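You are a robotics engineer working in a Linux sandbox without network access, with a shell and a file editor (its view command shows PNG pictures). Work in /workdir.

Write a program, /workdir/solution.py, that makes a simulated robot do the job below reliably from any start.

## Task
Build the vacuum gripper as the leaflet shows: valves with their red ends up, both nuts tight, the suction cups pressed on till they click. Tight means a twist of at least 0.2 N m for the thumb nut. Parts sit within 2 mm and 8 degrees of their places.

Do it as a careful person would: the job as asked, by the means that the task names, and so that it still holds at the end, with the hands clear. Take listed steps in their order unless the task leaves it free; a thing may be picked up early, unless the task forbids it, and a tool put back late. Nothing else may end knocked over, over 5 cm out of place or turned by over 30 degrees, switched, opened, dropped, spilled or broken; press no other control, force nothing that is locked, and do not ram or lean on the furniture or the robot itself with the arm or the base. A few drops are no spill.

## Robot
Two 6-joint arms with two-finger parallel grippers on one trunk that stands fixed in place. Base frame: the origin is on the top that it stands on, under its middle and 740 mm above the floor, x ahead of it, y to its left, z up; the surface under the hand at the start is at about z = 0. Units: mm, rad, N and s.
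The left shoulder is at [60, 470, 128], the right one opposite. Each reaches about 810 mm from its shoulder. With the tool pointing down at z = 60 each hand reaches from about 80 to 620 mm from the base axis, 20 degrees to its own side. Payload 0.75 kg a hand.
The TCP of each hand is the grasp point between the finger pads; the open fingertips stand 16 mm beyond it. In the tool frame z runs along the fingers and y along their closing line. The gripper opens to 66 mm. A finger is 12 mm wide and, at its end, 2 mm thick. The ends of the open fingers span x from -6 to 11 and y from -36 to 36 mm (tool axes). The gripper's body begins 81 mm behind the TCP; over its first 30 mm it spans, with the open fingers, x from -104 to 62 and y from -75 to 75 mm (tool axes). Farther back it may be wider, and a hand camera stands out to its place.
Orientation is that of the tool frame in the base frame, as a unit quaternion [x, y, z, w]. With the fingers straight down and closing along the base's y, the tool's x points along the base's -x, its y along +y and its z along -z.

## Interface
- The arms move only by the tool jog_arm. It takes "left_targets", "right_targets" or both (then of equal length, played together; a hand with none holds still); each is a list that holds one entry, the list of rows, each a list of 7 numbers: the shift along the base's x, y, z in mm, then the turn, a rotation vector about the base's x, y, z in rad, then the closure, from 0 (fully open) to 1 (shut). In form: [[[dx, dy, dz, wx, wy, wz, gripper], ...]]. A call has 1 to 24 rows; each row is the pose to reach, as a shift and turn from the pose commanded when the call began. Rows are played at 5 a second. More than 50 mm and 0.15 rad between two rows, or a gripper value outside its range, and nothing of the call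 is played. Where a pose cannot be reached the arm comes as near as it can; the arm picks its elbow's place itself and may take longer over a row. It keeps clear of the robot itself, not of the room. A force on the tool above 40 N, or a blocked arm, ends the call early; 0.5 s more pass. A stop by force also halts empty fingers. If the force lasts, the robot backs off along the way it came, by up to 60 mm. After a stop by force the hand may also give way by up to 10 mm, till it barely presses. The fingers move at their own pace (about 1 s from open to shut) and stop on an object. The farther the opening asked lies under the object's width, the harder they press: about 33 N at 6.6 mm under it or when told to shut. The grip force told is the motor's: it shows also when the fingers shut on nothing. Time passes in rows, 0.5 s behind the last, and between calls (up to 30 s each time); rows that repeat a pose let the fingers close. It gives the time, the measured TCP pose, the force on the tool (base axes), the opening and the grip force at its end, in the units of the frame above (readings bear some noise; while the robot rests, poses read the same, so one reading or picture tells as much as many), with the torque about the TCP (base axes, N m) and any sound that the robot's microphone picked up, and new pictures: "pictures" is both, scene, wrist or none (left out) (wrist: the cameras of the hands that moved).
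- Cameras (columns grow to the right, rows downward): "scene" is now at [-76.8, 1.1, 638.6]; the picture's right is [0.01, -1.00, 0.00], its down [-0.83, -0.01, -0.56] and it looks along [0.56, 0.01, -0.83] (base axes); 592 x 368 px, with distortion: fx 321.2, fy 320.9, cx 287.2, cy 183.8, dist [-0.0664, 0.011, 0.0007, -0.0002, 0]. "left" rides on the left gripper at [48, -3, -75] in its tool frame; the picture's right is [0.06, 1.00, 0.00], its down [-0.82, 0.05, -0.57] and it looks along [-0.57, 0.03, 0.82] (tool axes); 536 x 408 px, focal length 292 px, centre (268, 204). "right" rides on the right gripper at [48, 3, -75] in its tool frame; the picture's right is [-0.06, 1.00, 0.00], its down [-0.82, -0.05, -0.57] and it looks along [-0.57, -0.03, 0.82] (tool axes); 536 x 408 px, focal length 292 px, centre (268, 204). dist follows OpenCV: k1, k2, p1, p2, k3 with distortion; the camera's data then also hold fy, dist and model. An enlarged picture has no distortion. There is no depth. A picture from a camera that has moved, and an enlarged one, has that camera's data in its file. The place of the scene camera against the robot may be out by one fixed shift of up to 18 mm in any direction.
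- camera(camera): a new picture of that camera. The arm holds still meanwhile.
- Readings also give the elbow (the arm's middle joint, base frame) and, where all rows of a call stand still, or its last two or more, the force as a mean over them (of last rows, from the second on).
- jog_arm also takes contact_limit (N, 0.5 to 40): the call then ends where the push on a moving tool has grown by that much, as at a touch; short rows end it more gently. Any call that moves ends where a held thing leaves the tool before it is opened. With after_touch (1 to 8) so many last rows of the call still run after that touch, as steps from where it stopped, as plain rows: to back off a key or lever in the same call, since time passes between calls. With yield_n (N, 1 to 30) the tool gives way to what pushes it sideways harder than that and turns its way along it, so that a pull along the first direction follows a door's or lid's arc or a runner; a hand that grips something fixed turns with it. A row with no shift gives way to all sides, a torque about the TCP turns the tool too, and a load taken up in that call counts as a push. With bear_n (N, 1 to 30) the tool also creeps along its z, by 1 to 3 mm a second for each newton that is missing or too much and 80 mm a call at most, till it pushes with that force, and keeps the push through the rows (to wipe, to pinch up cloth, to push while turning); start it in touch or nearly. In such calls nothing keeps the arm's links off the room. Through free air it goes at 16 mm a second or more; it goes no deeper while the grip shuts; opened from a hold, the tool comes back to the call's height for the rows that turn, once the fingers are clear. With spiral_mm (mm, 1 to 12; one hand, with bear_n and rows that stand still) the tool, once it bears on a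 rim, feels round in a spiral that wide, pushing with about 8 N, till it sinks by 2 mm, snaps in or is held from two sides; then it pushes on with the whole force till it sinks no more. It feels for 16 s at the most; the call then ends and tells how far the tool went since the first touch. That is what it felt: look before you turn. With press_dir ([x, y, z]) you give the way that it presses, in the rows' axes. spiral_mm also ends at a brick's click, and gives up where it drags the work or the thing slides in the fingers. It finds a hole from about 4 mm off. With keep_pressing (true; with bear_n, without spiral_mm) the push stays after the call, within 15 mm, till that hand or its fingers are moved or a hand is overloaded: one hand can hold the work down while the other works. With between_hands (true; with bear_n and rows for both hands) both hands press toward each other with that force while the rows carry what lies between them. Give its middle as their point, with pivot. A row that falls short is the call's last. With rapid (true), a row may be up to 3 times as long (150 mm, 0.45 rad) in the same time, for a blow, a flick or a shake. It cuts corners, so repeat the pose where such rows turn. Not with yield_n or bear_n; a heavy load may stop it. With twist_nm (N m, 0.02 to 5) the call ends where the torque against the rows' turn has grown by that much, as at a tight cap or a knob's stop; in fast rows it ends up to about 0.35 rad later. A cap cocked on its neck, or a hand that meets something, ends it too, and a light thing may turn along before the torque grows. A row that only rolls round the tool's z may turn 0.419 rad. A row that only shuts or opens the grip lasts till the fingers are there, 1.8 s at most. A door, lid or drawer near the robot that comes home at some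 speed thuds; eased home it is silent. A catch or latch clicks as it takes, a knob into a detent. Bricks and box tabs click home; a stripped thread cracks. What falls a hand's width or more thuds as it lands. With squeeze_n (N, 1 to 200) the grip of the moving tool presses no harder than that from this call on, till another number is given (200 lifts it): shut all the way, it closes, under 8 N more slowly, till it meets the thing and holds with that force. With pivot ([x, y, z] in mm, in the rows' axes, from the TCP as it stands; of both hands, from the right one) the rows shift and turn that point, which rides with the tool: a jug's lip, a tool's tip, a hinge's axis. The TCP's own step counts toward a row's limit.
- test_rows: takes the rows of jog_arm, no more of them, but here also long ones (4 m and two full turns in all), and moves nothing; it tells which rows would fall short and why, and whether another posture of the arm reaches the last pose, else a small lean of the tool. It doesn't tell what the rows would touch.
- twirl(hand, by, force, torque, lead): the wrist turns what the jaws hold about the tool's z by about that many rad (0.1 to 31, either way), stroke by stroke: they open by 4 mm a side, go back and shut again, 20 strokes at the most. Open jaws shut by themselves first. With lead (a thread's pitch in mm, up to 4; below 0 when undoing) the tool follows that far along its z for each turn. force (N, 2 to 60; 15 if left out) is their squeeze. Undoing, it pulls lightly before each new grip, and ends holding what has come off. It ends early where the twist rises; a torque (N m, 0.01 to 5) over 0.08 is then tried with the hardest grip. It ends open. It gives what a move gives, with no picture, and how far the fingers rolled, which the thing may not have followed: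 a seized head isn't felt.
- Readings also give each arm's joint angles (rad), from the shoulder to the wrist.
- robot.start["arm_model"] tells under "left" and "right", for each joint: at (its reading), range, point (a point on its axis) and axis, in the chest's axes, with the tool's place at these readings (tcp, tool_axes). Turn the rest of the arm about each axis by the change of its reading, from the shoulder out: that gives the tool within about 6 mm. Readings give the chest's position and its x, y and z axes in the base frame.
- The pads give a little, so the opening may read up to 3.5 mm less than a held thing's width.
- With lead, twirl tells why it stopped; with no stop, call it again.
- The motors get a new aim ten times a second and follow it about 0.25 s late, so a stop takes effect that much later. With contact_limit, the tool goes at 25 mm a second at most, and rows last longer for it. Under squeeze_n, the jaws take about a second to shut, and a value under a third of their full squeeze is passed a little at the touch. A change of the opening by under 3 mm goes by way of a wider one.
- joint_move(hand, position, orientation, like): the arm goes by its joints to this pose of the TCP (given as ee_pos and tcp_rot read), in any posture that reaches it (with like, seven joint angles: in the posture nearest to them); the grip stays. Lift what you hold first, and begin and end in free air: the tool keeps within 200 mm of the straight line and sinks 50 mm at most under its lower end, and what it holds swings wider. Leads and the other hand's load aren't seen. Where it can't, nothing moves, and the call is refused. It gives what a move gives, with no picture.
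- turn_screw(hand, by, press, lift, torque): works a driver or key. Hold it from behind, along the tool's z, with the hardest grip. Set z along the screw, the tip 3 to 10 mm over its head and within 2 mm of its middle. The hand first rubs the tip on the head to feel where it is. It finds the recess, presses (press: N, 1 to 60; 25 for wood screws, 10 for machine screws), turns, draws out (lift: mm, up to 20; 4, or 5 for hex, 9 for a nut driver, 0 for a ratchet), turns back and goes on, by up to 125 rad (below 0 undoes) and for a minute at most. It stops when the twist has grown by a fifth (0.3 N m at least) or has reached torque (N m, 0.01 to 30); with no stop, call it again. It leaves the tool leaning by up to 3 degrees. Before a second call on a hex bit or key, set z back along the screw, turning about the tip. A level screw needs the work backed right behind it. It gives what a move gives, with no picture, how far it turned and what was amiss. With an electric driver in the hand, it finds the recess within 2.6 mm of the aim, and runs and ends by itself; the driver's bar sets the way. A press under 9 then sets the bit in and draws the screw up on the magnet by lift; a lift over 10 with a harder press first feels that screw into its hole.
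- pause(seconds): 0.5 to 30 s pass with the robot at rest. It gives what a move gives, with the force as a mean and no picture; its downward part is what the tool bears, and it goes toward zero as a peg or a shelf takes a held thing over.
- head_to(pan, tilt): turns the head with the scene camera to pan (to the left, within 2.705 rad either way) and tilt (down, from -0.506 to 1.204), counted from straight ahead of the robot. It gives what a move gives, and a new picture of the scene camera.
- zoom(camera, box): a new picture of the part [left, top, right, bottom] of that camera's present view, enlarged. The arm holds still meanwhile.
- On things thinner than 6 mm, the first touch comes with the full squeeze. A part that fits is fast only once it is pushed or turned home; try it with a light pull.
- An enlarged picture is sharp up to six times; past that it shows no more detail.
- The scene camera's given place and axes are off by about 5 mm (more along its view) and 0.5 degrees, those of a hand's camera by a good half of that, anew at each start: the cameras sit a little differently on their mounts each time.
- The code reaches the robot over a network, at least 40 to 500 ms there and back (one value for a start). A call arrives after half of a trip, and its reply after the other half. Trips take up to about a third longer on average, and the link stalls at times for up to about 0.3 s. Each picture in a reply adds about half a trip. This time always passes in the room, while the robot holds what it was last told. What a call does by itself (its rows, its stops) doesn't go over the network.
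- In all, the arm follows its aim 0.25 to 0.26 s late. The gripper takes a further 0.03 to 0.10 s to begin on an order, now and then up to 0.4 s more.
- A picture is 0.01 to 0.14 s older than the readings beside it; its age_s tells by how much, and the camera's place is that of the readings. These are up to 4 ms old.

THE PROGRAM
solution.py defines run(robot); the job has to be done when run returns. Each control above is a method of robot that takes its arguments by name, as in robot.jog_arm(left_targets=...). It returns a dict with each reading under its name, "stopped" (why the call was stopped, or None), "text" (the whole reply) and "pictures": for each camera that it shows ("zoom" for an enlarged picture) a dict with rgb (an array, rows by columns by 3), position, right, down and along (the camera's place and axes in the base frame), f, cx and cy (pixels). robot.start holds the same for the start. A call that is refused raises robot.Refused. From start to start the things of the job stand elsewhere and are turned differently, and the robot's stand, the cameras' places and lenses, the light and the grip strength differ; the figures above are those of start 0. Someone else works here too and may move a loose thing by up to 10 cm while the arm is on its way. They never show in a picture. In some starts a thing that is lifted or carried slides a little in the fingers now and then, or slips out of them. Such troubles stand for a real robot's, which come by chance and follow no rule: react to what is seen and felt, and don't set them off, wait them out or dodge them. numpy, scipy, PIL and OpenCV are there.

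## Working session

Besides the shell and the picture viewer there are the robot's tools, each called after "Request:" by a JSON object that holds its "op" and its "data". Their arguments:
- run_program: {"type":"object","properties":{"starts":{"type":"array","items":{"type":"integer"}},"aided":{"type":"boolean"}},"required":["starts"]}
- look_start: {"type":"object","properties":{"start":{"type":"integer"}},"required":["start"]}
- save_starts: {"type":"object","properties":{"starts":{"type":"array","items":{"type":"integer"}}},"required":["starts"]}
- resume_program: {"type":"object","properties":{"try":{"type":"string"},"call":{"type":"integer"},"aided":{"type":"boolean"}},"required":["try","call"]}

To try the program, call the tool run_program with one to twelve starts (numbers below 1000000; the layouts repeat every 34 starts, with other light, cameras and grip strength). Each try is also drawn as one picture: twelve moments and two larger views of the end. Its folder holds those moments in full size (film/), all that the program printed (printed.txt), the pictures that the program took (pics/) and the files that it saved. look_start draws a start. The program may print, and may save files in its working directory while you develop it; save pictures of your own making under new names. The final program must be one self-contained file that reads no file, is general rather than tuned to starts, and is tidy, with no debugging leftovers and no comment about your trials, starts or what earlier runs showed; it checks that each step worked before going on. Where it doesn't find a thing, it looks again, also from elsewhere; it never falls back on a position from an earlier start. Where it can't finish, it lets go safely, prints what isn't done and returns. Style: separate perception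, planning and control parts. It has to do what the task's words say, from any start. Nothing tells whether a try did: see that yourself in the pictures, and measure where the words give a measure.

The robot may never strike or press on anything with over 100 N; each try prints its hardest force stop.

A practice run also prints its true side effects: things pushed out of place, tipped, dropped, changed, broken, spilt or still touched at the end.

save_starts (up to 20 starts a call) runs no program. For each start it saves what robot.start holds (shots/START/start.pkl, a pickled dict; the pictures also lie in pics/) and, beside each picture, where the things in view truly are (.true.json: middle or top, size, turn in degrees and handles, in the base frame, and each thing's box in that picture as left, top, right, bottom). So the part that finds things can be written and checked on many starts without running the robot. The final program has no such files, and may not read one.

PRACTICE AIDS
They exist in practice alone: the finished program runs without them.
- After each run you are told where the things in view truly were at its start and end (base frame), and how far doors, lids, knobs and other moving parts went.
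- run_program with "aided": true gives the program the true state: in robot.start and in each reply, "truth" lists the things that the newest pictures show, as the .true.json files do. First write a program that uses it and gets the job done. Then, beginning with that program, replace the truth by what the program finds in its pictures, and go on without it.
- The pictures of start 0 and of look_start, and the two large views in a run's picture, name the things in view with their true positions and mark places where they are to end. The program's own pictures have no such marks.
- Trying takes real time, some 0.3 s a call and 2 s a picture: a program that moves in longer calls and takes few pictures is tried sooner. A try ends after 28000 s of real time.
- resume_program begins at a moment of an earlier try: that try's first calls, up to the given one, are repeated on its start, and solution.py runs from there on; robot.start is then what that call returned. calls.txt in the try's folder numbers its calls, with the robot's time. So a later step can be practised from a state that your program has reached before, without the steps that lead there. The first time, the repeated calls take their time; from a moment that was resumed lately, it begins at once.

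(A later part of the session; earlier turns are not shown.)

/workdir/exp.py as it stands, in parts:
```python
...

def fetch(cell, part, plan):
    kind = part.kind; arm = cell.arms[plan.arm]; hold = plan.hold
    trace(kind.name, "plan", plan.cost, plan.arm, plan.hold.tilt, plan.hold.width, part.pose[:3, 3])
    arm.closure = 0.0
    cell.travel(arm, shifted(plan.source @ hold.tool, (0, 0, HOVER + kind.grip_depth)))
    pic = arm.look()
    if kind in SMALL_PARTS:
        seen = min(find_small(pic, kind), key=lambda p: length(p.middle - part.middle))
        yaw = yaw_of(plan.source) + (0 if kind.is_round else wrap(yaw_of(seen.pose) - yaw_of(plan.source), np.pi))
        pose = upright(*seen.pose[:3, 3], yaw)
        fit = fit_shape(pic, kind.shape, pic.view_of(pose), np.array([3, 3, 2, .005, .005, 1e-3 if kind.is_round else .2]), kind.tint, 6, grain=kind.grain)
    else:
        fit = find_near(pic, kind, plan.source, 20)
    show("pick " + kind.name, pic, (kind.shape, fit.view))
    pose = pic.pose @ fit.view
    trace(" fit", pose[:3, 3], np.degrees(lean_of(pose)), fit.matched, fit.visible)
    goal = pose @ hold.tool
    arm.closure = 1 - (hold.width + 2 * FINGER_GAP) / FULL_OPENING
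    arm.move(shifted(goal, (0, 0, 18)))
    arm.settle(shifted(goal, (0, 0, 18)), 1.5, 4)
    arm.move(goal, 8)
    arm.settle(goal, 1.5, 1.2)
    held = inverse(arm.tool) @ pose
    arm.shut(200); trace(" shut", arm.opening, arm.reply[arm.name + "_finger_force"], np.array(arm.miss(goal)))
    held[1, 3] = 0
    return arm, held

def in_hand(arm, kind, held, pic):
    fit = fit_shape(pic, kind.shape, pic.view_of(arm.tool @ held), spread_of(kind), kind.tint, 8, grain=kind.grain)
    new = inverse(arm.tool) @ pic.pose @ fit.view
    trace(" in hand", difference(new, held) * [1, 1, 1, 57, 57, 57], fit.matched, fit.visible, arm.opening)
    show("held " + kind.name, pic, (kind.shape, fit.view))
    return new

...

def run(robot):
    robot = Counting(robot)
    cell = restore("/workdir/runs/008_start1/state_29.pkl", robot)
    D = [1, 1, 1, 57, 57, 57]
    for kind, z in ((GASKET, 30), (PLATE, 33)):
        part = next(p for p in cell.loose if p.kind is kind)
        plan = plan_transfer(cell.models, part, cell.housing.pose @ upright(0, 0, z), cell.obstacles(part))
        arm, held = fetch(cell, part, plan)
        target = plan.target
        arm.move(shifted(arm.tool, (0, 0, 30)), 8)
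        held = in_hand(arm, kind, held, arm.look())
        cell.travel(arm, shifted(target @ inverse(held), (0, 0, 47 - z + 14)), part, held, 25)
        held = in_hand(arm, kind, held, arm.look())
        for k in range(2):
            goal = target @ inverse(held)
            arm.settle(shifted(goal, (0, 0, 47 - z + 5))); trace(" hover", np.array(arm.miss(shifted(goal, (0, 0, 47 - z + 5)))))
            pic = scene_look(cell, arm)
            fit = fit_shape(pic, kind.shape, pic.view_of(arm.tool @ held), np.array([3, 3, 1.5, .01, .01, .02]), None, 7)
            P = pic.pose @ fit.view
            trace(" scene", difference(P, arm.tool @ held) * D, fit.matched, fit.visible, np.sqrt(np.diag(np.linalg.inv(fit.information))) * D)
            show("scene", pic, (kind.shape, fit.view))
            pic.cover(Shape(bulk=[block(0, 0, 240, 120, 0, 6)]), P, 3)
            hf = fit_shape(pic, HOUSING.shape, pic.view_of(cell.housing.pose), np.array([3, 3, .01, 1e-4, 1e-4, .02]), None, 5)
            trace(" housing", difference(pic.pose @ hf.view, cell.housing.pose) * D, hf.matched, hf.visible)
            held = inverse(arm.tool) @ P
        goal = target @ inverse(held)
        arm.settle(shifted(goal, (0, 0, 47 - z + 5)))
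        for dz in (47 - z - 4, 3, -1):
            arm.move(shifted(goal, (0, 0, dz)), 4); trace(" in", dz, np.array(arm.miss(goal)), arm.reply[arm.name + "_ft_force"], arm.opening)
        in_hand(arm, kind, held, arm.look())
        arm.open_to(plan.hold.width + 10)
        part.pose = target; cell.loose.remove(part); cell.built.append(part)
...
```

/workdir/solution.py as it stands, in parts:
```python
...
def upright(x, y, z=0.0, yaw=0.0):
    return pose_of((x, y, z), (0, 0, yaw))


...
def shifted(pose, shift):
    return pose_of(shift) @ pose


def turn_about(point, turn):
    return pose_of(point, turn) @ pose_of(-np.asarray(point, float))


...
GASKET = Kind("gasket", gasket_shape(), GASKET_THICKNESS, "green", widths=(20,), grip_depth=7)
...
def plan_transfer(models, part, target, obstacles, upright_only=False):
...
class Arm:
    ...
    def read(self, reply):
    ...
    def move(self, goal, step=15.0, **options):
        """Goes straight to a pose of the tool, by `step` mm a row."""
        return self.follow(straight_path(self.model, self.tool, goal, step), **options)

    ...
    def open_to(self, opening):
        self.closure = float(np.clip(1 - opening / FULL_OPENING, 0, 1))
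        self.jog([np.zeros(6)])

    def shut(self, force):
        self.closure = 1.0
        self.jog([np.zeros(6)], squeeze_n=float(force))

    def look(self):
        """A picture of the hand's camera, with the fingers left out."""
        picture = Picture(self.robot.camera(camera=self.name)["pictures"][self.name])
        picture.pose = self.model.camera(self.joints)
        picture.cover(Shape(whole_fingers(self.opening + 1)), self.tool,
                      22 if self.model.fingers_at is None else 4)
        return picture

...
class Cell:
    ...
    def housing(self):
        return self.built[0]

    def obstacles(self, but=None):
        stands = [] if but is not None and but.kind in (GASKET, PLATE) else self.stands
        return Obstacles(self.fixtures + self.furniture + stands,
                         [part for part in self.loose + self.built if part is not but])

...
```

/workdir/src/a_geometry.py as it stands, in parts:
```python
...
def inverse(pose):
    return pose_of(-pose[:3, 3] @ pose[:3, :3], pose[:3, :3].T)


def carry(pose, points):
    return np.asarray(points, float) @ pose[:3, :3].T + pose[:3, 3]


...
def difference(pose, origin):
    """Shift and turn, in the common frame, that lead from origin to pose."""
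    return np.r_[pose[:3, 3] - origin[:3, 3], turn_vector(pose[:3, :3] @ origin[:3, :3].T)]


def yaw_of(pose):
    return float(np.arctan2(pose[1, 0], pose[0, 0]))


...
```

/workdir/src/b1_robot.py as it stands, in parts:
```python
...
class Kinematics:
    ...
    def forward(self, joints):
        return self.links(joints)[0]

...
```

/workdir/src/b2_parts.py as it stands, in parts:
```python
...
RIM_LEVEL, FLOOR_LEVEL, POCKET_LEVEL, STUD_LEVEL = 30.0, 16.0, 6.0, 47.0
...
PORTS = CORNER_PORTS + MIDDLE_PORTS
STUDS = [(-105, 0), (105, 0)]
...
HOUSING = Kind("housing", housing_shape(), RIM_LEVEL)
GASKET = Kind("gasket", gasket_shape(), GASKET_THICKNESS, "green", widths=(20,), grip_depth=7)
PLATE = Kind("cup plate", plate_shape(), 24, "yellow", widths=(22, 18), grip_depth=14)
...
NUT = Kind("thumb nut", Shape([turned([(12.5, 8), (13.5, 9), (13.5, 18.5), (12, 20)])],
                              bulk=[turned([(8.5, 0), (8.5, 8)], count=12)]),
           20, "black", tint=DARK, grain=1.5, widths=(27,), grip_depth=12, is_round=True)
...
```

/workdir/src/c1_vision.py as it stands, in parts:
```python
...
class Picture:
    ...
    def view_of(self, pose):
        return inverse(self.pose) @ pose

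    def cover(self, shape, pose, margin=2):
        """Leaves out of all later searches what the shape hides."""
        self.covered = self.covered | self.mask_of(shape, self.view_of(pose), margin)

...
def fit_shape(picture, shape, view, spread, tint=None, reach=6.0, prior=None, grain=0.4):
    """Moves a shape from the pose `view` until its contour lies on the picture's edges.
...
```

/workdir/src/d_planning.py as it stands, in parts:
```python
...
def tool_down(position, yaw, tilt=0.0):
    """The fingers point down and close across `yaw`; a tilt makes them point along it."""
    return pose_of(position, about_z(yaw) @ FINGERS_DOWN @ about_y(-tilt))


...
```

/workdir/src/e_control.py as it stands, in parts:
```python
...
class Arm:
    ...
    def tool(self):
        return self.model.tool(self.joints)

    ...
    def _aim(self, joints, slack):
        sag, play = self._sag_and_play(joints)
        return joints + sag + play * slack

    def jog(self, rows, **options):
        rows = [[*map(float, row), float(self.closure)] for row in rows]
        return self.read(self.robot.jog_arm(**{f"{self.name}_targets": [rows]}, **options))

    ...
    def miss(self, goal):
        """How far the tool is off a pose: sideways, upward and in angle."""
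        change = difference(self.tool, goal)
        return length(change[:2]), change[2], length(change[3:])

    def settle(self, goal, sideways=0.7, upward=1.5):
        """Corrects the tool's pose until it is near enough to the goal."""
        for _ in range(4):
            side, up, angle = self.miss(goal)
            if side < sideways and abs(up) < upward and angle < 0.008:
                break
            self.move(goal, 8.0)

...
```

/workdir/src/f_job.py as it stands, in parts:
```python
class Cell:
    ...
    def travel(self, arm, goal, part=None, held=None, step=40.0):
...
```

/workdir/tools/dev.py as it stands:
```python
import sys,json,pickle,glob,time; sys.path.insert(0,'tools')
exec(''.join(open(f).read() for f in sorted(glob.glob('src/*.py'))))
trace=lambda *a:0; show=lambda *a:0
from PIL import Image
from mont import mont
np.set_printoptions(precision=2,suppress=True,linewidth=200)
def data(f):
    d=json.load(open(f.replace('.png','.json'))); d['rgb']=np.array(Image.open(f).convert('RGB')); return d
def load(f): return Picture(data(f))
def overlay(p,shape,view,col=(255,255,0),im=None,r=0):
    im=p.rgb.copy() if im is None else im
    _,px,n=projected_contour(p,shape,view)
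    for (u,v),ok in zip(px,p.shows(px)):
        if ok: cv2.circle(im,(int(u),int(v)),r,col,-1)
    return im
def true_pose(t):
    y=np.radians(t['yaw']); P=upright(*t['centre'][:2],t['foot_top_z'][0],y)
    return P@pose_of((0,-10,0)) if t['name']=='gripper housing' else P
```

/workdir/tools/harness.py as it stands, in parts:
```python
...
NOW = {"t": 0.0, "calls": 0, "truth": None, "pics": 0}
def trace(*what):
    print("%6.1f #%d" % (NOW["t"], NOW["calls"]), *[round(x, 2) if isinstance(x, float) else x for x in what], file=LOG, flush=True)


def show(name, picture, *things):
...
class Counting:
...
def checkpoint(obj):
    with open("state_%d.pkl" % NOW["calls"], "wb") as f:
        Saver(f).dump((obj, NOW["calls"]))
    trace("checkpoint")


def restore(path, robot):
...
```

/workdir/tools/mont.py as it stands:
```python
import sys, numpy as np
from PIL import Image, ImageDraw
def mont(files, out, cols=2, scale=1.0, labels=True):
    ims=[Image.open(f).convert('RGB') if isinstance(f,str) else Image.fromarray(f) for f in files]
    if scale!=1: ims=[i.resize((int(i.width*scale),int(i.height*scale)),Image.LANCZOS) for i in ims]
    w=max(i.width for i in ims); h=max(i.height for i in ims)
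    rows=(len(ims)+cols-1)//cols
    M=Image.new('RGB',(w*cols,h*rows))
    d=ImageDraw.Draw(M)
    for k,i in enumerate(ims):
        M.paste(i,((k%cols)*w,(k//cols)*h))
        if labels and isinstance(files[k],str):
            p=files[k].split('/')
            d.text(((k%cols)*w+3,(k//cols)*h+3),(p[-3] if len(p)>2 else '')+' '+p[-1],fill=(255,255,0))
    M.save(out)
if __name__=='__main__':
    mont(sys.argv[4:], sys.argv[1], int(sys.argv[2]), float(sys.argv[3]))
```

```bash
cd /workdir && cp exp.py tools/exp_gasket_plate.py && python - <<'EOF'
s=open('exp.py').read()
s=s[:s.index("def run(robot)")]
s=s.replace("def fetch(cell, part, plan):","def fetch(cell, part, plan, force=200):").replace("arm.shut(200)","arm.shut(force)")
open('tools/exp_lib.py','w').write(s)
open('exp.py','w').write('''
def run(robot):
    robot = Counting(robot)
    cell = restore("/workdir/runs/008_start1/state_29.pkl", robot)
    kind = GASKET
    part = next(p for p in cell.loose if p.kind is kind)
    for depth, force in ((10.5, 200), (7, 200), (10.5, 15), (7, 15), (10.5, 200), (8.5, 200)):
        kind.grip_depth = depth
        trace("=====", depth, force)
        plan = plan_transfer(cell.models, part, cell.housing.pose @ upright(0, 0, 30), cell.obstacles(part))
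        arm, held = fetch(cell, part, plan, force)
        down = arm.tool
        arm.move(shifted(down, (0, 0, 25)), 8)
        held = in_hand(arm, kind, held, arm.look())
        for k in range(2):
            if arm.opening < 10: break
            for sign in (1, -1, 0):
                arm.move(turn_about(down[:3, 3], (0, 0, 0.25 * sign)) @ shifted(down, (0, 0, 25 + 10 * abs(sign))), 25)
            held = in_hand(arm, kind, held, arm.look())
        if arm.opening > 10:
            arm.move(down, 6)
        arm.open_to(34)
        arm.move(shifted(down, (0, 0, 40)))
''')
EOF
cat > build.sh <<'EOF'
#!/bin/bash
# dev build: src + harness + lib + exp.py
cd /workdir; cat src/*.py tools/harness.py ${LIB-tools/exp_lib.py} ${1:-exp.py} > solution.py; python -m py_compile solution.py
EOF
./build.sh
```

```text
(no output)
```

Request:
{"op": "resume_program", "data": {"try": "008_start1", "call": 29, "aided": true}}

```text
start 1: the program ran to its end; ended at 190 s after 109 calls; force stops 0; side effects: none; picture: runs/011_start1/film.png
truly, at the start (base frame, mm): gripper housing middle [290.0, -40.0, 24.0], turned -90.0 degrees; check valve middle [139.0, 215.0, 11.0], turned -73.0 degrees; check valve middle [493.0, 141.0, 11.0], turned 61.0 degrees; check valve middle [457.0, 253.0, 11.0], turned -97.0 degrees; check valve middle [441.0, 121.0, 11.0], turned -138.0 degrees; check valve middle [513.0, -124.0, 11.0], turned 161.0 degrees; check valve middle [406.0, 90.0, 11.0], turned 14.0 degrees; filter cartridge middle [430.0, 321.0, 11.0], turned -108.0 degrees; ejector cartridge middle [412.0, 212.0, 11.0], turned 55.0 degrees; fiber gasket middle [291.0, 255.0, 16.0], turned -94.0 degrees; cup plate middle [344.0, -346.0, 26.0], turned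 -96.0 degrees; thumb nut middle [456.0, -36.0, 10.0], turned -131.0 degrees; thumb nut middle [130.0, -45.0, 10.0], turned -171.0 degrees; large suction cup middle [400.0, 33.0, 18.0], turned 171.0 degrees; large suction cup middle [140.0, -262.0, 18.0], turned 141.0 degrees; large suction cup middle [429.0, -164.0, 18.0], turned 86.0 degrees
truly, at the end (base frame, mm): gripper housing middle [290.0, -40.0, 24.0], turned -90.0 degrees; check valve middle [139.0, 215.0, 11.0], turned -73.0 degrees; check valve middle [493.0, 141.0, 11.0], turned 61.0 degrees; check valve middle [457.0, 253.0, 11.0], turned -97.0 degrees; check valve middle [441.0, 121.0, 11.0], turned -138.0 degrees; check valve middle [513.0, -124.0, 11.0], turned 161.0 degrees; check valve middle [406.0, 90.0, 11.0], turned 14.0 degrees; ejector cartridge middle [412.0, 212.0, 11.0], turned 55.0 degrees; fiber gasket middle [289.0, 254.0, 16.0], turned -93.0 degrees; cup plate middle [344.0, -346.0, 26.0], turned -96.0 degrees; thumb nut middle [456.0, -36.0, 10.0], turned -131.0 degrees; thumb nut middle [130.0, -45.0, 10.0], turned -171.0 degrees; large suction cup middle [400.0, 33.0, 18.0], turned 171.0 degrees; large suction cup middle [140.0, -262.0, 18.0], turned 141.0 degrees; large suction cup middle [429.0, -164.0, 18.0], turned 86.0 degrees; large suction cup middle [531.0, -322.0, 18.0], turned -92.0 degrees
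```

```bash
cd /workdir && cut -c1-170 runs/011_start1/log.txt
```

```text
   0.0 #29 ===== 10.5 200
   0.0 #29 gasket plan 3.61 left 0.14 20 [289.45 256.22  12.1 ]
  67.3 #31  fit [288.91 256.81  14.43] 0.28 210 217
  71.0 #34  shut 19.1 33.6 [ 1.03 -0.84  0.  ]
  72.4 #36  in hand [-0.32 -0.07 -0.25 -0.17  0.25  0.1 ] 90 99 19.1
  77.0 #40  in hand [ 0.01 -0.    0.   -0.02  0.01 -0.03] 91 99 19.1
  81.8 #44  in hand [ 0.02  0.01  0.    0.01  0.   -0.01] 92 99 19.1
  86.0 #47 ===== 7 200
  86.0 #47 gasket plan 3.09 left 0.14 20 [289.45 256.22  12.1 ]
  87.7 #49  fit [289.69 250.5   14.74] 0.18 205 209
  91.4 #52  shut 19.1 32.8 [ 0.85 -2.18  0.01]
  92.8 #54  in hand [-0.85 -0.06 -0.61  0.28 -0.17 -0.24] 95 103 19.1
  97.5 #58  in hand [ 0.01 -0.02  0.01 -0.03 -0.   -0.02] 97 103 19.1
 101.9 #62  in hand [ 0.02 -0.02  0.   -0.04  0.01 -0.02] 97 104 19.1
 106.1 #65 ===== 10.5 15
 106.1 #65 gasket plan 3.61 left 0.14 20 [289.45 256.22  12.1 ]
 107.8 #67  fit [289.5  250.46  14.41] 0.26 212 215
 113.2 #71  shut 19.6 12.1 [ 0.65 -0.75  0.  ]
 114.7 #73  in hand [-0.9  -0.04 -0.71 -0.14 -0.15 -0.07] 92 99 19.6
 119.3 #77  in hand [ 0.01 -0.01  0.01 -0.02  0.   -0.01] 92 99 19.6
 123.8 #81  in hand [ 0.01  0.    0.    0.01 -0.01  0.  ] 92 99 19.6
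 128.0 #84 ===== 7 15
 128.0 #84 gasket plan 3.09 left 0.14 20 [289.45 256.22  12.1 ]
 129.7 #86  fit [288.96 250.53  14.74] 0.19 207 210
 134.1 #89  shut 19.6 12.5 [ 1.31 -1.58  0.01]
 135.6 #91  in hand [-1.35 -0.07 -1.24  0.25  0.08 -0.27] 98 105 19.6
 140.2 #95  in hand [-0.   -0.    0.    0.   -0.01 -0.  ] 98 105 19.6
 144.7 #99  in hand [ 0.01  0.   -0.   -0.    0.01 -0.01] 97 105 19.6
 149.2 #102 ===== 10.5 200
 149.2 #102 gasket plan 3.61 left 0.14 20 [289.45 256.22  12.1 ]
 150.9 #104  fit [288.5  250.63  14.38] 0.23 204 209
 154.6 #107  shut 19.1 32.8 [ 0.45 -0.98  0.  ]
 156.0 #109  in hand [ 0.1  -0.07 -0.19 -0.09  0.08 -0.1 ] 91 99 19.1
 160.4 #113  in hand [ 0.01 -0.    0.    0.   -0.01 -0.01] 92 99 19.1
 164.9 #117  in hand [ 0.01  0.01 -0.   -0.    0.02 -0.02] 90 99 19.1
 169.1 #120 ===== 8.5 200
 169.1 #120 gasket plan 3.32 left 0.14 20 [289.45 256.22  12.1 ]
 170.9 #122  fit [288.28 255.61  14.84] 0.19 206 210
 175.0 #125  shut 19.1 33.0 [ 0.9  -1.61  0.  ]
 176.5 #127  in hand [-0.94 -0.07  0.11 -0.18  0.01 -0.21] 92 100 19.1
 180.9 #131  in hand [-0.    0.01  0.02  0.01  0.   -0.03] 93 100 19.1
 185.3 #135  in hand [ 0.01  0.01 -0.    0.02  0.   -0.02] 92 100 19.1
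```

```bash
cd /workdir && python tools/mont.py v/a.png 3 0.8 runs/011_start1/o_00{31,49,86}*.jpg runs/011_start1/o_01{04,17,22}*.jpg; sed -n 30,50p runs/011_start1/calls.txt | tr '\n' ';'
```

```text
30 67.3 s jog_arm;31 67.5 s camera;32 68.7 s jog_arm;33 69.9 s jog_arm;34 71.0 s jog_arm;35 72.4 s jog_arm;36 72.6 s camera;37 74.1 s jog_arm;38 75.8 s jog_arm;39 77.0 s jog_arm;40 77.2 s camera;41 78.6 s jog_arm;42 80.5 s jog_arm;43 81.8 s jog_arm;44 81.9 s camera;45 83.7 s jog_arm;46 84.7 s jog_arm;47 86.0 s jog_arm;48 87.7 s jog_arm;49 87.9 s camera;50 89.1 s jog_arm;
```

View /workdir/v/a.png

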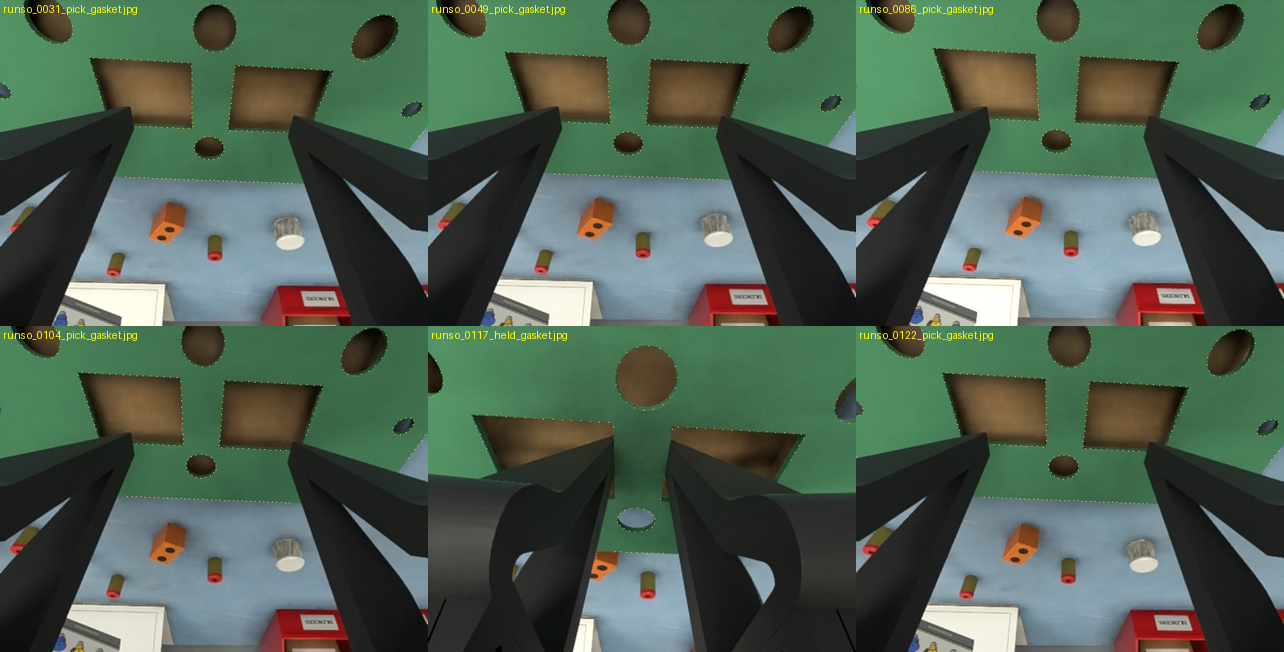

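```bash
cd /workdir && sed -i 's/widths=(20,), grip_depth=7/widths=(20,), grip_depth=9.5/' src/b2_parts.py && python - <<'EOF'
s=open('tools/exp_gasket_plate.py').read()
s=s[s.index("def run(robot)"):].replace("fetch(cell, part, plan)","fetch(cell, part, plan, 15 if kind is GASKET else 200)")
open('exp.py','w').write("\n"+s)
EOF
./build.sh
```

```text
(no output)
```

Request:
{"op": "resume_program", "data": {"try": "008_start1", "call": 29, "aided": true}}

```text
start 1: the program ran to its end; ended at 124 s after 53 calls; force stops 0; side effects: none; picture: runs/012_start1/film.png
truly, at the start (base frame, mm): gripper housing middle [290.0, -40.0, 24.0], turned -90.0 degrees; check valve middle [139.0, 215.0, 11.0], turned -73.0 degrees; check valve middle [493.0, 141.0, 11.0], turned 61.0 degrees; check valve middle [457.0, 253.0, 11.0], turned -97.0 degrees; check valve middle [441.0, 121.0, 11.0], turned -138.0 degrees; check valve middle [513.0, -124.0, 11.0], turned 161.0 degrees; check valve middle [406.0, 90.0, 11.0], turned 14.0 degrees; filter cartridge middle [430.0, 321.0, 11.0], turned -108.0 degrees; ejector cartridge middle [412.0, 212.0, 11.0], turned 55.0 degrees; fiber gasket middle [291.0, 255.0, 16.0], turned -94.0 degrees; cup plate middle [344.0, -346.0, 26.0], turned -96.0 degrees; thumb nut middle [456.0, -36.0, 10.0], turned -131.0 degrees; thumb nut middle [130.0, -45.0, 10.0], turned -171.0 degrees; large suction cup middle [400.0, 33.0, 18.0], turned 171.0 degrees; large suction cup middle [140.0, -262.0, 18.0], turned 141.0 degrees; large suction cup middle [429.0, -164.0, 18.0], turned 86.0 degrees
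truly, at the end (base frame, mm): gripper housing middle [290.0, -40.0, 24.0], turned -90.0 degrees; check valve middle [139.0, 215.0, 11.0], turned -73.0 degrees; check valve middle [493.0, 141.0, 11.0], turned 61.0 degrees; check valve middle [457.0, 253.0, 11.0], turned -97.0 degrees; check valve middle [441.0, 121.0, 11.0], turned -138.0 degrees; check valve middle [406.0, 90.0, 11.0], turned 14.0 degrees; filter cartridge middle [430.0, 321.0, 11.0], turned -108.0 degrees; ejector cartridge middle [412.0, 212.0, 11.0], turned 55.0 degrees; fiber gasket middle [281.0, -40.0, 32.0], turned -90.0 degrees; cup plate middle [279.0, -41.0, 45.0], turned -90.0 degrees; thumb nut middle [456.0, -36.0, 10.0], turned -131.0 degrees; thumb nut middle [130.0, -45.0, 10.0], turned -171.0 degrees; large suction cup middle [400.0, 33.0, 18.0], turned 171.0 degrees; large suction cup middle [140.0, -262.0, 18.0], turned 141.0 degrees; large suction cup middle [429.0, -164.0, 18.0], turned 86.0 degrees; gasket rest middle [291.0, 255.0, 7.0], turned -94.0 degrees
```

```bash
cd /workdir && cut -c1-200 runs/012_start1/log.txt
```

```text
   0.0 #29 gasket plan 3.46 left 0.14 20 [289.45 256.22  12.1 ]
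  67.3 #31  fit [289.01 256.77  14.46] 0.28 210 217
  73.2 #36  shut 19.6 13.0 [ 2.23 -0.32  0.01]
  74.7 #38  in hand [ 0.73 -0.03  0.33 -0.06  0.03 -0.15] 95 103 19.6
  79.6 #40  in hand [-0.01 -0.02  0.01 -0.04  0.01 -0.02] 98 103 19.6
  81.6 #42  hover [ 0.24 -0.44  0.  ]
  81.6 #43  scene [-0.73 -0.19  0.09  0.22 -0.43  0.05] 161 188 [0.12 0.32 0.56 0.3  0.29 0.15]
  81.6 #43  housing [ 0.43  0.07  0.   -0.    0.    0.02] 168 217
  82.7 #44  hover [ 0.57 -0.67  0.01]
  82.7 #45  scene [ 0.1  -0.22  0.24  0.02 -0.18  0.07] 163 191 [0.12 0.33 0.55 0.29 0.29 0.15]
  82.7 #45  housing [ 0.44  0.09  0.   -0.    0.    0.01] 177 228
  84.2 #46  in 13 [ 0.2  13.48  0.  ] [0.8, -0.6, 1.1] 19.6
  85.5 #47  in 3 [0.2  2.98 0.  ] [0.2, -0.9, 1.2] 19.6
  86.3 #48  in -1 [0.29 0.24 0.01] [-0.7, -0.3, 8.0] 19.6
  86.3 #49  in hand [-0.61  0.41  0.38 -0.29  0.13 -0.07] 100 103 19.6
  89.1 #53  truth ('fiber gas', [3.5, -0.6, 0.5], 0)
  89.1 #53  final [ 0.7  -0.12  0.45  0.05 -1.43  0.19] 212 274
  89.1 #53 checkpoint
  89.1 #53 cup plate plan 1.36 right -0.0 18 [ 341.65 -345.08   14.09]
  97.8 #56  fit [ 343.01 -344.05   13.42] 0.27 242 247
 103.5 #61  shut 17.6 33.2 [ 0.67 -0.18  0.01]
 105.0 #63  in hand [ 0.27 -0.07 -0.18 -0.05  0.05  0.02] 82 88 17.6
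 110.2 #65  in hand [ 0.05  0.02 -0.07  0.2   0.02  0.1 ] 76 88 17.6
 113.0 #68  hover [ 0.27 -0.37  0.01]
 113.0 #69  scene [ 0.16 -0.48 -0.46 -0.18  0.35  0.08] 238 247 [0.08 0.27 0.39 0.24 0.19 0.1 ]
 113.0 #69  housing [ 0.15 -0.18  0.   -0.    0.    0.02] 164 228
 117.0 #73  hover [0.22 0.58 0.  ]
 117.0 #74  scene [-0.2  -0.6  -0.82 -0.11  0.23 -0.03] 245 249 [0.08 0.27 0.4  0.23 0.19 0.1 ]
 117.0 #74  housing [0.15 0.29 0.   0.   0.   0.02] 166 228
 118.6 #75  in 10 [ 1.12 11.64  0.01] [0.2, -1.6, -4.2] 17.6
 119.8 #76  in 3 [0.76 3.5  0.  ] [0.3, 0.3, -4.0] 17.6
 120.9 #77  in -1 [ 1.15 -1.47  0.01] [-0.7, -2.4, -0.4] 17.6
 120.9 #78  in hand [-1.08 -0.03 -1.35  0.29 -0.48 -0.  ] 80 88 17.6
 123.7 #82  truth ('cup plate', [1.5, -1.6, 0.0], 0)
 123.7 #82  final [-0.72 -0.55 -0.72 -0.2   0.64 -0.04] 251 276
 123.7 #82 checkpoint
```

```bash
cd /workdir && cat > /tmp/t.py <<'EOF'
import os; os.chdir('/workdir')
exec(open('tools/dev.py').read())
for s in range(20):
    d=json.load(open(sorted(glob.glob(f'shots/{s}/pics/*scene*.true.json'))[0]))['things']
    h=[t for t in d if t['name']=='gripper housing']
    if not h: print(s,'none'); continue
    P=true_pose(h[0]); sh=np.array([[60,470],[60,-470]])
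    f=lambda pts:[int(min(np.linalg.norm(carry(P,(*p,0))[:2]-sh,axis=1))) for p in pts]
    print(s,P[:2,3].round(),h[0]['yaw'],'studs',f(STUDS),'ports',f(PORTS))
EOF
python /tmp/t.py
cat > exp.py <<'EOF'

def run(robot):
    robot = Counting(robot)
    cell = restore("/workdir/runs/012_start1/state_82.pkl", robot)
    D = [1, 1, 1, 57, 57, 57]
    kind = NUT
    plate = cell.built[-1]
    for stud in STUDS[:1]:
        target = cell.housing.pose @ upright(*stud, STUD_LEVEL)
        plans = [(plan_transfer(cell.models, p, target, cell.obstacles(p), True), p) for p in cell.loose if p.kind is kind]
        plan, part = min(plans, key=lambda e: e[0].cost)
        arm, held = fetch(cell, part, plan)
        target = plan.target
        cell.travel(arm, shifted(target @ inverse(held), (0, 0, 18)), part, held)
        pic = arm.look()
        held = in_hand(arm, kind, held, pic)
        pic.cover(kind.shape, arm.tool @ held, 4)
        fit = fit_shape(pic, PLATE.shape, pic.view_of(plate.pose), np.array([3, 3, 2, .005, .005, .01]), None, 7)
        show("plate", pic, (PLATE.shape, fit.view))
        P = pic.pose @ fit.view
        trace(" plate", difference(P, plate.pose) * D, fit.matched, fit.visible)
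        target = shifted(target, carry(P @ inverse(plate.pose), target[:3, 3]) - target[:3, 3])
        goal = target @ inverse(held)
        trace(" held", held[:3, 3])
        arm.move(shifted(goal, (0, 0, 5)), 8); arm.settle(shifted(goal, (0, 0, 5)))
        checkpoint((cell, arm, goal, held, part))
        for dz in (2, 0, -2, -4, -6):
            arm.move(shifted(goal, (0, 0, dz)), 4); trace(" in", dz, np.array(arm.miss(goal)), arm.reply[arm.name + "_ft_force"], arm.opening)
        in_hand(arm, kind, held, arm.look()); trace(" truth", [t for t in NOW["truth"] if "nut" in t["name"]])
        checkpoint((cell, arm, goal, held, part))
        for k in range(3):
            r = arm.read(robot.twirl(hand=arm.name, by=6.28, force=15, torque=0.3, lead=1.25))
            trace(" twirl", np.array(arm.miss(goal)), arm.opening, arm.joints, {k: v for k, v in r.items() if not k.startswith(("left", "right", "chest", "text", "truth", "head"))})
            arm.look(); trace(" truth", [(t["centre"], t["yaw"], t["tilt"]) for t in NOW["truth"] if "nut" in t["name"] or "hous" in t["name"] or "plate" in t["name"]])
EOF
./build.sh
```

```text
0 [291.  28.] -83.0 studs [402, 462] ports [424, 449, 474, 511, 488, 511]
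1 [280. -40.] -90.0 studs [460, 392] ports [480, 508, 407, 441, 469, 498]
2 [267. -30.] -90.0 studs [445, 393] ports [466, 493, 411, 442, 473, 500]
3 [280.  60.] -90.0 studs [376, 478] ports [390, 424, 498, 526, 451, 481]
4 [202.   9.] 177.0 studs [527, 456] ports [481, 489, 432, 456, 452, 468]
5 [230.  10.] -90.0 studs [393, 411] ports [415, 440, 434, 458, 480, 502]
6 [254. -46.] 65.0 studs [361, 483] ports [399, 399, 531, 481, 466, 467]
7 [253. -36.] -108.0 studs [464, 371] ports [468, 513, 405, 412, 472, 479]
8 [213. -39.] 115.0 studs [389, 427] ports [437, 387, 459, 470, 480, 435]
9 [195. -94.] -5.0 studs [386, 438] ports [355, 419, 392, 451, 368, 430]
10 [230.  71.] -99.0 studs [349, 463] ports [359, 398, 478, 505, 418, 451]
11 [175.  65.] 84.0 studs [442, 325] ports [484, 475, 373, 346, 433, 410]
12 [257. -52.] 15.0 studs [402, 535] ports [395, 448, 487, 531, 438, 487]
13 [222. -42.] -173.0 studs [514, 419] ports [519, 466, 460, 400, 486, 429]
14 [264.  60.] -106.0 studs [387, 463] ports [387, 435, 491, 504, 437, 480]
15 [210. -67.] -88.0 studs [456, 335] ports [483, 501, 354, 383, 418, 442]
16 [241.  34.] 55.0 studs [435, 424] ports [461, 481, 468, 410, 499, 445]
17 [233.  61.] -7.0 studs [402, 504] ports [444, 384, 507, 456, 471, 416]
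18 [168.  -6.] -107.0 studs [400, 371] ports [413, 449, 412, 407, 473, 475]
19 [305.  72.] -93.0 studs [385, 498] ports [393, 434, 509, 542, 450, 486]
```

Request:
{"op": "resume_program", "data": {"try": "012_start1", "call": 82, "aided": true}}

```text
start 1: the program ran to its end; ended at 279 s after 26 calls; force stops 0; side effects: none; picture: runs/013_start1/film.png
truly, at the start (base frame, mm): gripper housing middle [290.0, -40.0, 24.0], turned -90.0 degrees; check valve middle [139.0, 215.0, 11.0], turned -73.0 degrees; check valve middle [493.0, 141.0, 11.0], turned 61.0 degrees; check valve middle [457.0, 253.0, 11.0], turned -97.0 degrees; check valve middle [441.0, 121.0, 11.0], turned -138.0 degrees; check valve middle [513.0, -124.0, 11.0], turned 161.0 degrees; check valve middle [406.0, 90.0, 11.0], turned 14.0 degrees; filter cartridge middle [430.0, 321.0, 11.0], turned -108.0 degrees; ejector cartridge middle [412.0, 212.0, 11.0], turned 55.0 degrees; fiber gasket middle [291.0, 255.0, 16.0], turned -94.0 degrees; cup plate middle [344.0, -346.0, 26.0], turned -96.0 degrees; thumb nut middle [456.0, -36.0, 10.0], turned -131.0 degrees; thumb nut middle [130.0, -45.0, 10.0], turned -171.0 degrees; large suction cup middle [400.0, 33.0, 18.0], turned 171.0 degrees; large suction cup middle [140.0, -262.0, 18.0], turned 141.0 degrees; large suction cup middle [429.0, -164.0, 18.0], turned 86.0 degrees
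truly, at the end (base frame, mm): gripper housing middle [289.0, -40.0, 24.0], turned -90.0 degrees; check valve middle [139.0, 215.0, 11.0], turned -73.0 degrees; check valve middle [513.0, -124.0, 11.0], turned 161.0 degrees; filter cartridge middle [430.0, 321.0, 11.0], turned -108.0 degrees; ejector cartridge middle [412.0, 212.0, 11.0], turned 55.0 degrees; fiber gasket middle [280.0, -41.0, 32.0], turned -90.0 degrees; cup plate middle [280.0, -41.0, 45.0], turned -90.0 degrees; thumb nut middle [456.0, -36.0, 10.0], turned -131.0 degrees; thumb nut middle [279.0, 65.0, 53.0], turned 170.0 degrees; large suction cup middle [140.0, -262.0, 18.0], turned 141.0 degrees; large suction cup middle [429.0, -164.0, 18.0], turned 86.0 degrees; large suction cup middle [531.0, -322.0, 18.0], turned -92.0 degrees; small suction cup middle [485.0, -392.0, 16.0], turned -116.0 degrees; small suction cup middle [598.0, -294.0, 16.0], turned -21.0 degrees; gasket rest middle [291.0, 255.0, 7.0], turned -94.0 degrees; plate rest middle [317.0, -368.0, 7.0], turned -78.0 degrees
```

```bash
cd /workdir && cut -c1-420 runs/013_start1/log.txt
```

```text
   0.0 #82 thumb nut plan 1.7 left 0.0 27 [129.29 -44.11  -5.62]
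 133.9 #85  fit [127.82 -42.88   0.01] 0.0 103 103
 140.4 #91  shut 26.2 32.7 [ 1.37 -0.06  0.01]
 143.8 #93  in hand [0.02 0.02 0.55 0.   0.02 0.  ] 60 61 26.2
 143.8 #93  plate [-0.53 -0.28 -0.23 -0.02  0.05  0.21] 124 128
 143.8 #93  held [-1.01  0.02 24.12]
 146.8 #96 checkpoint
 147.7 #97  in 2 [1.4  1.11 0.  ] [-0.8, 0.5, 0.6] 26.2
 148.6 #98  in 0 [ 1.04 -0.17  0.01] [-4.9, 9.4, 3.3] 26.2
 149.4 #99  in -2 [ 1.25 -0.32  0.01] [-1.6, 5.2, 13.5] 26.2
 150.3 #100  in -4 [ 0.63 -0.47  0.01] [-3.5, 9.9, 17.8] 26.0
 151.4 #101  in -6 [ 0.56 -0.53  0.01] [-5.7, 11.7, 21.9] 26.2
 151.4 #102  in hand [-0.16  0.03  0.09  0.01  0.13 -0.  ] 62 62 26.2
 151.4 #102  truth [{'name': 'thumb nut', 'centre': [279.0, 64.0, 56.0], 'size': [27.0, 27.0, 20.0], 'yaw': -157.0, 'tilt': 0, 'foot_top_z': [46.0, 66.0]}]
 151.4 #102 checkpoint
 202.1 #103    [twirl] None fingers rolled: 6.283 | strokes: 6
 202.1 #103  twirl [  1.97 -13.46   2.53] 41.4 [-1.06  0.45  1.51 -0.04  1.18  2.48] {'stopped': None, 'time_s': 202.1, 'fingers rolled': 6.283, 'strokes': 6, 'pictures': {}}
 202.1 #104  truth [([289.0, -40.0, 24.0], -90.0, 0), ([279.0, -40.0, 45.0], -90.0, 0), ([279.0, 65.0, 55.0], 162.0, 0)]
 237.3 #105    [twirl] None fingers rolled: 6.283 | strokes: 3
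 237.3 #105  twirl [  0.61 -13.13   2.52] 61.4 [-1.07  0.45  1.52 -0.03  1.18  2.47] {'stopped': None, 'time_s': 237.3, 'fingers rolled': 6.283, 'strokes': 3, 'pictures': {}}
 237.3 #106  truth [([289.0, -40.0, 24.0], -90.0, 0), ([279.0, -40.0, 45.0], -90.0, 0), ([278.0, 65.0, 54.0], 164.0, 0)]
 279.1 #107    [twirl] None fingers rolled: 6.283 | strokes: 5
 279.1 #107  twirl [  1.5  -15.07   1.48] 40.9 [-1.06  0.45  1.52 -0.03  1.18  1.44] {'stopped': None, 'time_s': 279.1, 'fingers rolled': 6.283, 'strokes': 5, 'pictures': {}}
 279.1 #108  truth [([289.0, -40.0, 24.0], -90.0, 0), ([280.0, -41.0, 45.0], -90.0, 0), ([279.0, 65.0, 53.0], 170.0, 0)]
```

```bash
cd /workdir && grep errors runs/008_start1/log.txt runs/008_start6/log.txt | cut -c1-220; cat > exp.py <<'EOF'

def roll(arm, angle, sink=0.0, step=0.4, **options):
    count = int(np.ceil(abs(angle) / step))
    axis = arm.kinematics.forward(arm._aim(arm.joints, arm.slack))[:3, 2]
    rows = [np.r_[sink * axis, angle * axis] * k / count for k in range(1, count + 1)]
    return arm.jog(rows, **options)

def run(robot):
    robot = Counting(robot)
    cell, arm, goal, held, part = restore("/workdir/runs/013_start1/state_96.pkl", robot)
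    trace("limits", arm.kinematics.limits[5], arm.joints)
    axis = arm.kinematics.forward(arm.joints)[:3, 2]
    for sign in (1, -1):
        r = robot.test_rows(left_targets=[[[0, 0, 0, *(float(a) for a in sign * k * 0.25 * axis), 1] for k in range(1, 14)]])
    def state(name):
        trace(name, difference(arm.tool, goal)[:3], "roll", arm.joints[5], "F", arm.reply["left_ft_force"], "M", arm.reply["left_moment"], arm.opening)
    def nut():
        arm.look(); trace("   truth", [(t["centre"], t["yaw"]) for t in NOW["truth"] if (t["name"] == "thumb nut" and t["centre"][2] > 30) or "hous" in t["name"]])
    arm.move(shifted(goal, (0, 0, -1.5)), 4); state("set")
    arm.shut(15)
    for k in range(12):
        r = roll(arm, 2.4 - arm.joints[5], 1.25 * (2.4 - arm.joints[5]) / 6.28, twist_nm=0.12); state("turned")
        if k % 3 == 0 or r["stopped"]: nut()
        if r["stopped"]: break
        arm.open_to(36); state("opened")
        roll(arm, -2.4 - arm.joints[5]); state("back")
        arm.shut(15); state("shut")
    checkpoint((cell, arm, goal, held, part))
EOF
./build.sh
```

```text
runs/008_start1/log.txt:  63.9 #29 errors [-0.78  0.5  -0.02  1.92  0.44  1.08 -0.67 -0.75 -1.96 -7.15 -2.99 -0.37  0.98 -0.22  0.11  0.03] [ 0.13  0.12 -1.05]
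runs/008_start1/log.txt:  63.9 #29 errors [-0.08 -0.14  0.17  0.61  0.02 -2.53 -0.13  0.1  -1.84 -0.43 -4.36  1.55  1.27 -0.1  -0.04 -0.08] [ 0.3  -0.    0.14]
runs/008_start6/log.txt:  74.5 #29 errors [ 0.34 -0.16 -0.19 -1.31  1.06  0.66  0.14 -0.33  7.58  6.4   3.35 -1.59 -0.01 -0.27 -0.02  0.03] [ 0.03 -0.06  1.56]
runs/008_start6/log.txt:  74.5 #29 errors [ 0.66  0.08 -0.14 -2.03  0.96 -0.82 -0.13 -0.12 -2.41  4.07  2.39 -0.37 -0.72 -0.04 -0.13 -0.02] [ 0.09 -0.04  0.44]
```

Request:
{"op": "resume_program", "data": {"try": "013_start1", "call": 96, "aided": true}}

```text
start 1: the program ran to its end; ended at 215 s after 37 calls; force stops 0; side effects: vg nut1 is still touched; picture: runs/014_start1/film.png
truly, at the start (base frame, mm): gripper housing middle [290.0, -40.0, 24.0], turned -90.0 degrees; check valve middle [139.0, 215.0, 11.0], turned -73.0 degrees; check valve middle [493.0, 141.0, 11.0], turned 61.0 degrees; check valve middle [457.0, 253.0, 11.0], turned -97.0 degrees; check valve middle [441.0, 121.0, 11.0], turned -138.0 degrees; check valve middle [513.0, -124.0, 11.0], turned 161.0 degrees; check valve middle [406.0, 90.0, 11.0], turned 14.0 degrees; filter cartridge middle [430.0, 321.0, 11.0], turned -108.0 degrees; ejector cartridge middle [412.0, 212.0, 11.0], turned 55.0 degrees; fiber gasket middle [291.0, 255.0, 16.0], turned -94.0 degrees; cup plate middle [344.0, -346.0, 26.0], turned -96.0 degrees; thumb nut middle [456.0, -36.0, 10.0], turned -131.0 degrees; thumb nut middle [130.0, -45.0, 10.0], turned -171.0 degrees; large suction cup middle [400.0, 33.0, 18.0], turned 171.0 degrees; large suction cup middle [140.0, -262.0, 18.0], turned 141.0 degrees; large suction cup middle [429.0, -164.0, 18.0], turned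 86.0 degrees
truly, at the end (base frame, mm): gripper housing middle [288.0, -38.0, 24.0], turned -89.0 degrees; check valve middle [139.0, 215.0, 11.0], turned -73.0 degrees; check valve middle [457.0, 253.0, 11.0], turned -97.0 degrees; check valve middle [513.0, -124.0, 11.0], turned 161.0 degrees; filter cartridge middle [430.0, 321.0, 11.0], turned -108.0 degrees; ejector cartridge middle [412.0, 212.0, 11.0], turned 55.0 degrees; fiber gasket middle [279.0, -38.0, 32.0], turned -89.0 degrees; cup plate middle [278.0, -39.0, 45.0], turned -89.0 degrees; thumb nut middle [456.0, -36.0, 10.0], turned -131.0 degrees; thumb nut middle [277.0, 67.0, 49.0], turned -4.0 degrees; large suction cup middle [140.0, -262.0, 18.0], turned 141.0 degrees; large suction cup middle [429.0, -164.0, 18.0], turned 86.0 degrees; large suction cup middle [531.0, -322.0, 18.0], turned -92.0 degrees; small suction cup middle [485.0, -392.0, 16.0], turned -116.0 degrees; small suction cup middle [598.0, -294.0, 16.0], turned -21.0 degrees; gasket rest middle [291.0, 255.0, 7.0], turned -94.0 degrees
```

```bash
cd /workdir && cut -c1-330 runs/014_start1/log.txt
```

```text
   0.0 #96 limits [-3.05  3.05] [-1.07  0.42  1.5  -0.03  1.21 -0.05]
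   0.0 #97    [test_rows] None left hand would fall short: row 13 (row 13: joint 6 at its end (1 is at the shoulder); short by 2.0 mm and 0.14 rad; no clear posture reaches the last pose from here; it does with the tool turned by [0.122, -0.227, 0.0] rad about the base axes)
   0.0 #98    [test_rows] None left hand would fall short: row 13 (row 13: joint 6 at its end (1 is at the shoulder); short by 1.0 mm and 0.244 rad; another posture of the arm reaches the last pose)
 148.2 #99 set [ 0.31  0.96 -0.37] roll -0.05 F [0.3, -0.2, 10.1] M [0.12, 0.16, -0.03] 26.2
 151.7 #101 turned [ 2.2  -0.34 -1.08] roll 2.4 F [1.2, -1.9, 7.6] M [0.07, 0.05, 0.02] 26.4
 151.7 #102    truth [([290.0, -40.0, 24.0], -90.0), ([279.0, 65.0, 56.0], 63.0)]
 153.0 #103 opened [ 2.05 -0.09 -2.35] roll 2.4 F [0.3, 0.9, 2.1] M [-0.06, -0.03, 0.03] 36.3
 156.2 #104 back [ 0.5   1.44 -5.63] roll -2.39 F [-0.4, 1.3, 0.6] M [-0.02, -0.01, 0.0] 36.3
 157.9 #105 shut [ 1.02  1.62 -5.95] roll -2.4 F [0.7, -0.3, 0.8] M [-0.08, -0.11, -0.02] 26.4
 161.0 #106 turned [-1.88  1.49 -6.91] roll 2.38 F [-1.9, 2.9, 8.3] M [0.06, 0.03, 0.05] 26.2
 162.2 #107 opened [-0.49  1.03 -7.47] roll 2.39 F [1.3, -2.8, 0.3] M [0.09, 0.02, -0.04] 36.3
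 165.3 #108 back [-0.01  0.35 -8.09] roll -2.38 F [0.1, -1.7, -0.2] M [0.03, -0.02, -0.01] 36.3
 166.7 #109 shut [-0.5  0.9 -9.3] roll -2.38 F [0.5, 0.2, 1.4] M [0.0, 0.07, -0.08] 26.0
 169.8 #110 turned [ 0.26  0.68 -9.16] roll 2.38 F [0.8, -3.2, 3.8] M [0.16, 0.01, 0.06] 26.0
 170.9 #111 opened [  0.02   1.29 -10.33] roll 2.39 F [0.2, -0.2, 0.5] M [0.05, 0.01, 0.02] 36.1
 173.9 #112 back [  0.22   1.09 -11.39] roll -2.38 F [1.0, -2.9, 0.0] M [0.1, 0.03, 0.01] 36.1
 175.4 #113 shut [ -0.65   1.1  -11.52] roll -2.39 F [1.1, -2.3, -0.9] M [0.0, 0.01, 0.02] 26.0
 178.5 #114 turned [  0.32   0.79 -11.52] roll 2.38 F [0.7, -3.3, 2.5] M [0.17, 0.0, 0.0] 26.0
 178.5 #115    truth [([289.0, -38.0, 24.0], -89.0), ([277.0, 67.0, 53.0], -33.0)]
 179.9 #116 opened [  0.29   0.91 -11.34] roll 2.39 F [1.2, -2.1, 1.6] M [0.04, 0.03, 0.04] 36.1
 183.0 #117 back [  0.     0.88 -13.5 ] roll -2.38 F [1.1, -2.7, 0.3] M [0.07, 0.07, 0.02] 36.1
 184.4 #118 shut [ -0.75   1.42 -13.8 ] roll -2.38 F [2.9, -3.6, 3.2] M [0.1, 0.11, -0.02] 26.0
 187.7 #119 turned [ -1.1    1.34 -12.76] roll 2.38 F [1.5, -1.8, 5.6] M [0.08, 0.09, 0.01] 26.0
 188.7 #120 opened [ -0.1    1.75 -12.9 ] roll 2.38 F [1.0, -1.8, 0.0] M [0.06, 0.05, 0.04] 36.1
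 191.8 #121 back [ -0.66   0.26 -13.37] roll -2.37 F [2.0, -4.1, 2.8] M [0.05, -0.05, -0.01] 35.9
 193.2 #122 shut [ -2.02   0.09 -13.31] roll -2.38 F [0.6, -3.1, 2.0] M [0.07, 0.13, -0.01] 26.0
 197.9 #123 turned [  0.64   0.49 -13.46] roll 2.37 F [1.8, -3.9, 0.6] M [0.09, 0.01, 0.04] 26.0
 198.9 #124 opened [  2.28   2.59 -12.97] roll 2.38 F [1.0, -2.9, 2.6] M [0.03, 0.06, 0.05] 35.9
 202.1 #125 back [ -5.41  -2.82 -12.65] roll -2.38 F [1.3, -6.5, 3.9] M [-0.03, -0.02, -0.08] 35.9
 203.4 #126 shut [ -1.4    0.81 -12.68] roll -2.38 F [0.8, -3.3, 2.6] M [0.09, 0.11, 0.04] 26.4
 206.4 #127 turned [  0.8    0.55 -13.1 ] roll 2.38 F [1.9, -3.7, 5.4] M [0.08, 0.09, 0.01] 26.4
 206.4 #128    truth [([288.0, -38.0, 24.0], -89.0), ([277.0, 67.0, 50.0], -124.0)]
 207.7 #129 opened [  1.67   1.85 -12.84] roll 2.39 F [2.6, -2.0, 6.0] M [0.0, 0.06, 0.0] 35.9
 210.7 #130 back [ -4.95  -2.31 -12.24] roll -2.38 F [0.7, -4.4, 3.9] M [-0.02, 0.02, -0.07] 35.9
 212.0 #131 shut [ -1.27   0.3  -12.21] roll -2.39 F [-0.1, -1.8, 1.3] M [-0.12, -0.11, 0.01] 26.6
 215.1 #132    [jog_arm] stopped in row 12 (left hand): the torque grew by the amount asked; the commanded pose is now the measured one stopped in row 12 (left hand): the torque grew by the amount asked; the commanded pose is now the measured one
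 215.1 #132 turned [  1.3    1.25 -12.27] roll 1.88 F [-1.4, 1.9, -2.8] M [-0.4, -0.03, 0.0] 26.8
 215.1 #133    truth [([288.0, -38.0, 24.0], -89.0), ([277.0, 67.0, 49.0], -4.0)]
 215.1 #133 checkpoint
```

```bash
cd /workdir && python - <<'EOF'
s=open('exp.py').read()
a=s.index("def run(robot)")
open('tools/exp_lib.py','a').write(s[:a])
open('exp.py','w').write('''
def run(robot):
    robot = Counting(robot)
    cell, arm, goal, held, part = restore("/workdir/runs/014_start1/state_133.pkl", robot)
    def state(name):
        trace(name, difference(arm.tool, goal)[:3], "lean", np.degrees(np.arccos(-arm.tool[2, 2])), "roll %.3f" % arm.joints[5], "F", arm.reply["left_ft_force"], "M", arm.reply["left_moment"], arm.opening)
    def nut():
        arm.look(); trace("   truth", [(t["centre"], t["yaw"]) for t in NOW["truth"] if (t["name"] == "thumb nut" and t["centre"][2] > 30) or "hous" in t["name"]])
    state("start")
    arm.slack[:] = 0
    arm.open_to(38); state("opened")
    centre = goal[:3, 3] + (-0.5, 1.5, -4)
    def pose(angle):
        return tool_down(centre, yaw_of(goal) + np.pi - angle)
    trace(difference(pose(0), goal))
    arm.move(pose(1.9)); arm.settle(pose(1.9)); state("lifted")
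    roll(arm, -3.0); state("back")
    arm.settle(tool_down(centre, yaw_of(arm.tool) + np.pi)); state("settled")
    arm.shut(200); state("shut"); nut()
    for k in range(16):
        roll(arm, 0.06); state("step")
        if k % 4 == 3: nut()
    arm.open_to(38); state("opened"); nut()
    checkpoint((cell, arm, goal, held, part))
''')
EOF
./build.sh
```

```text
(no output)
```

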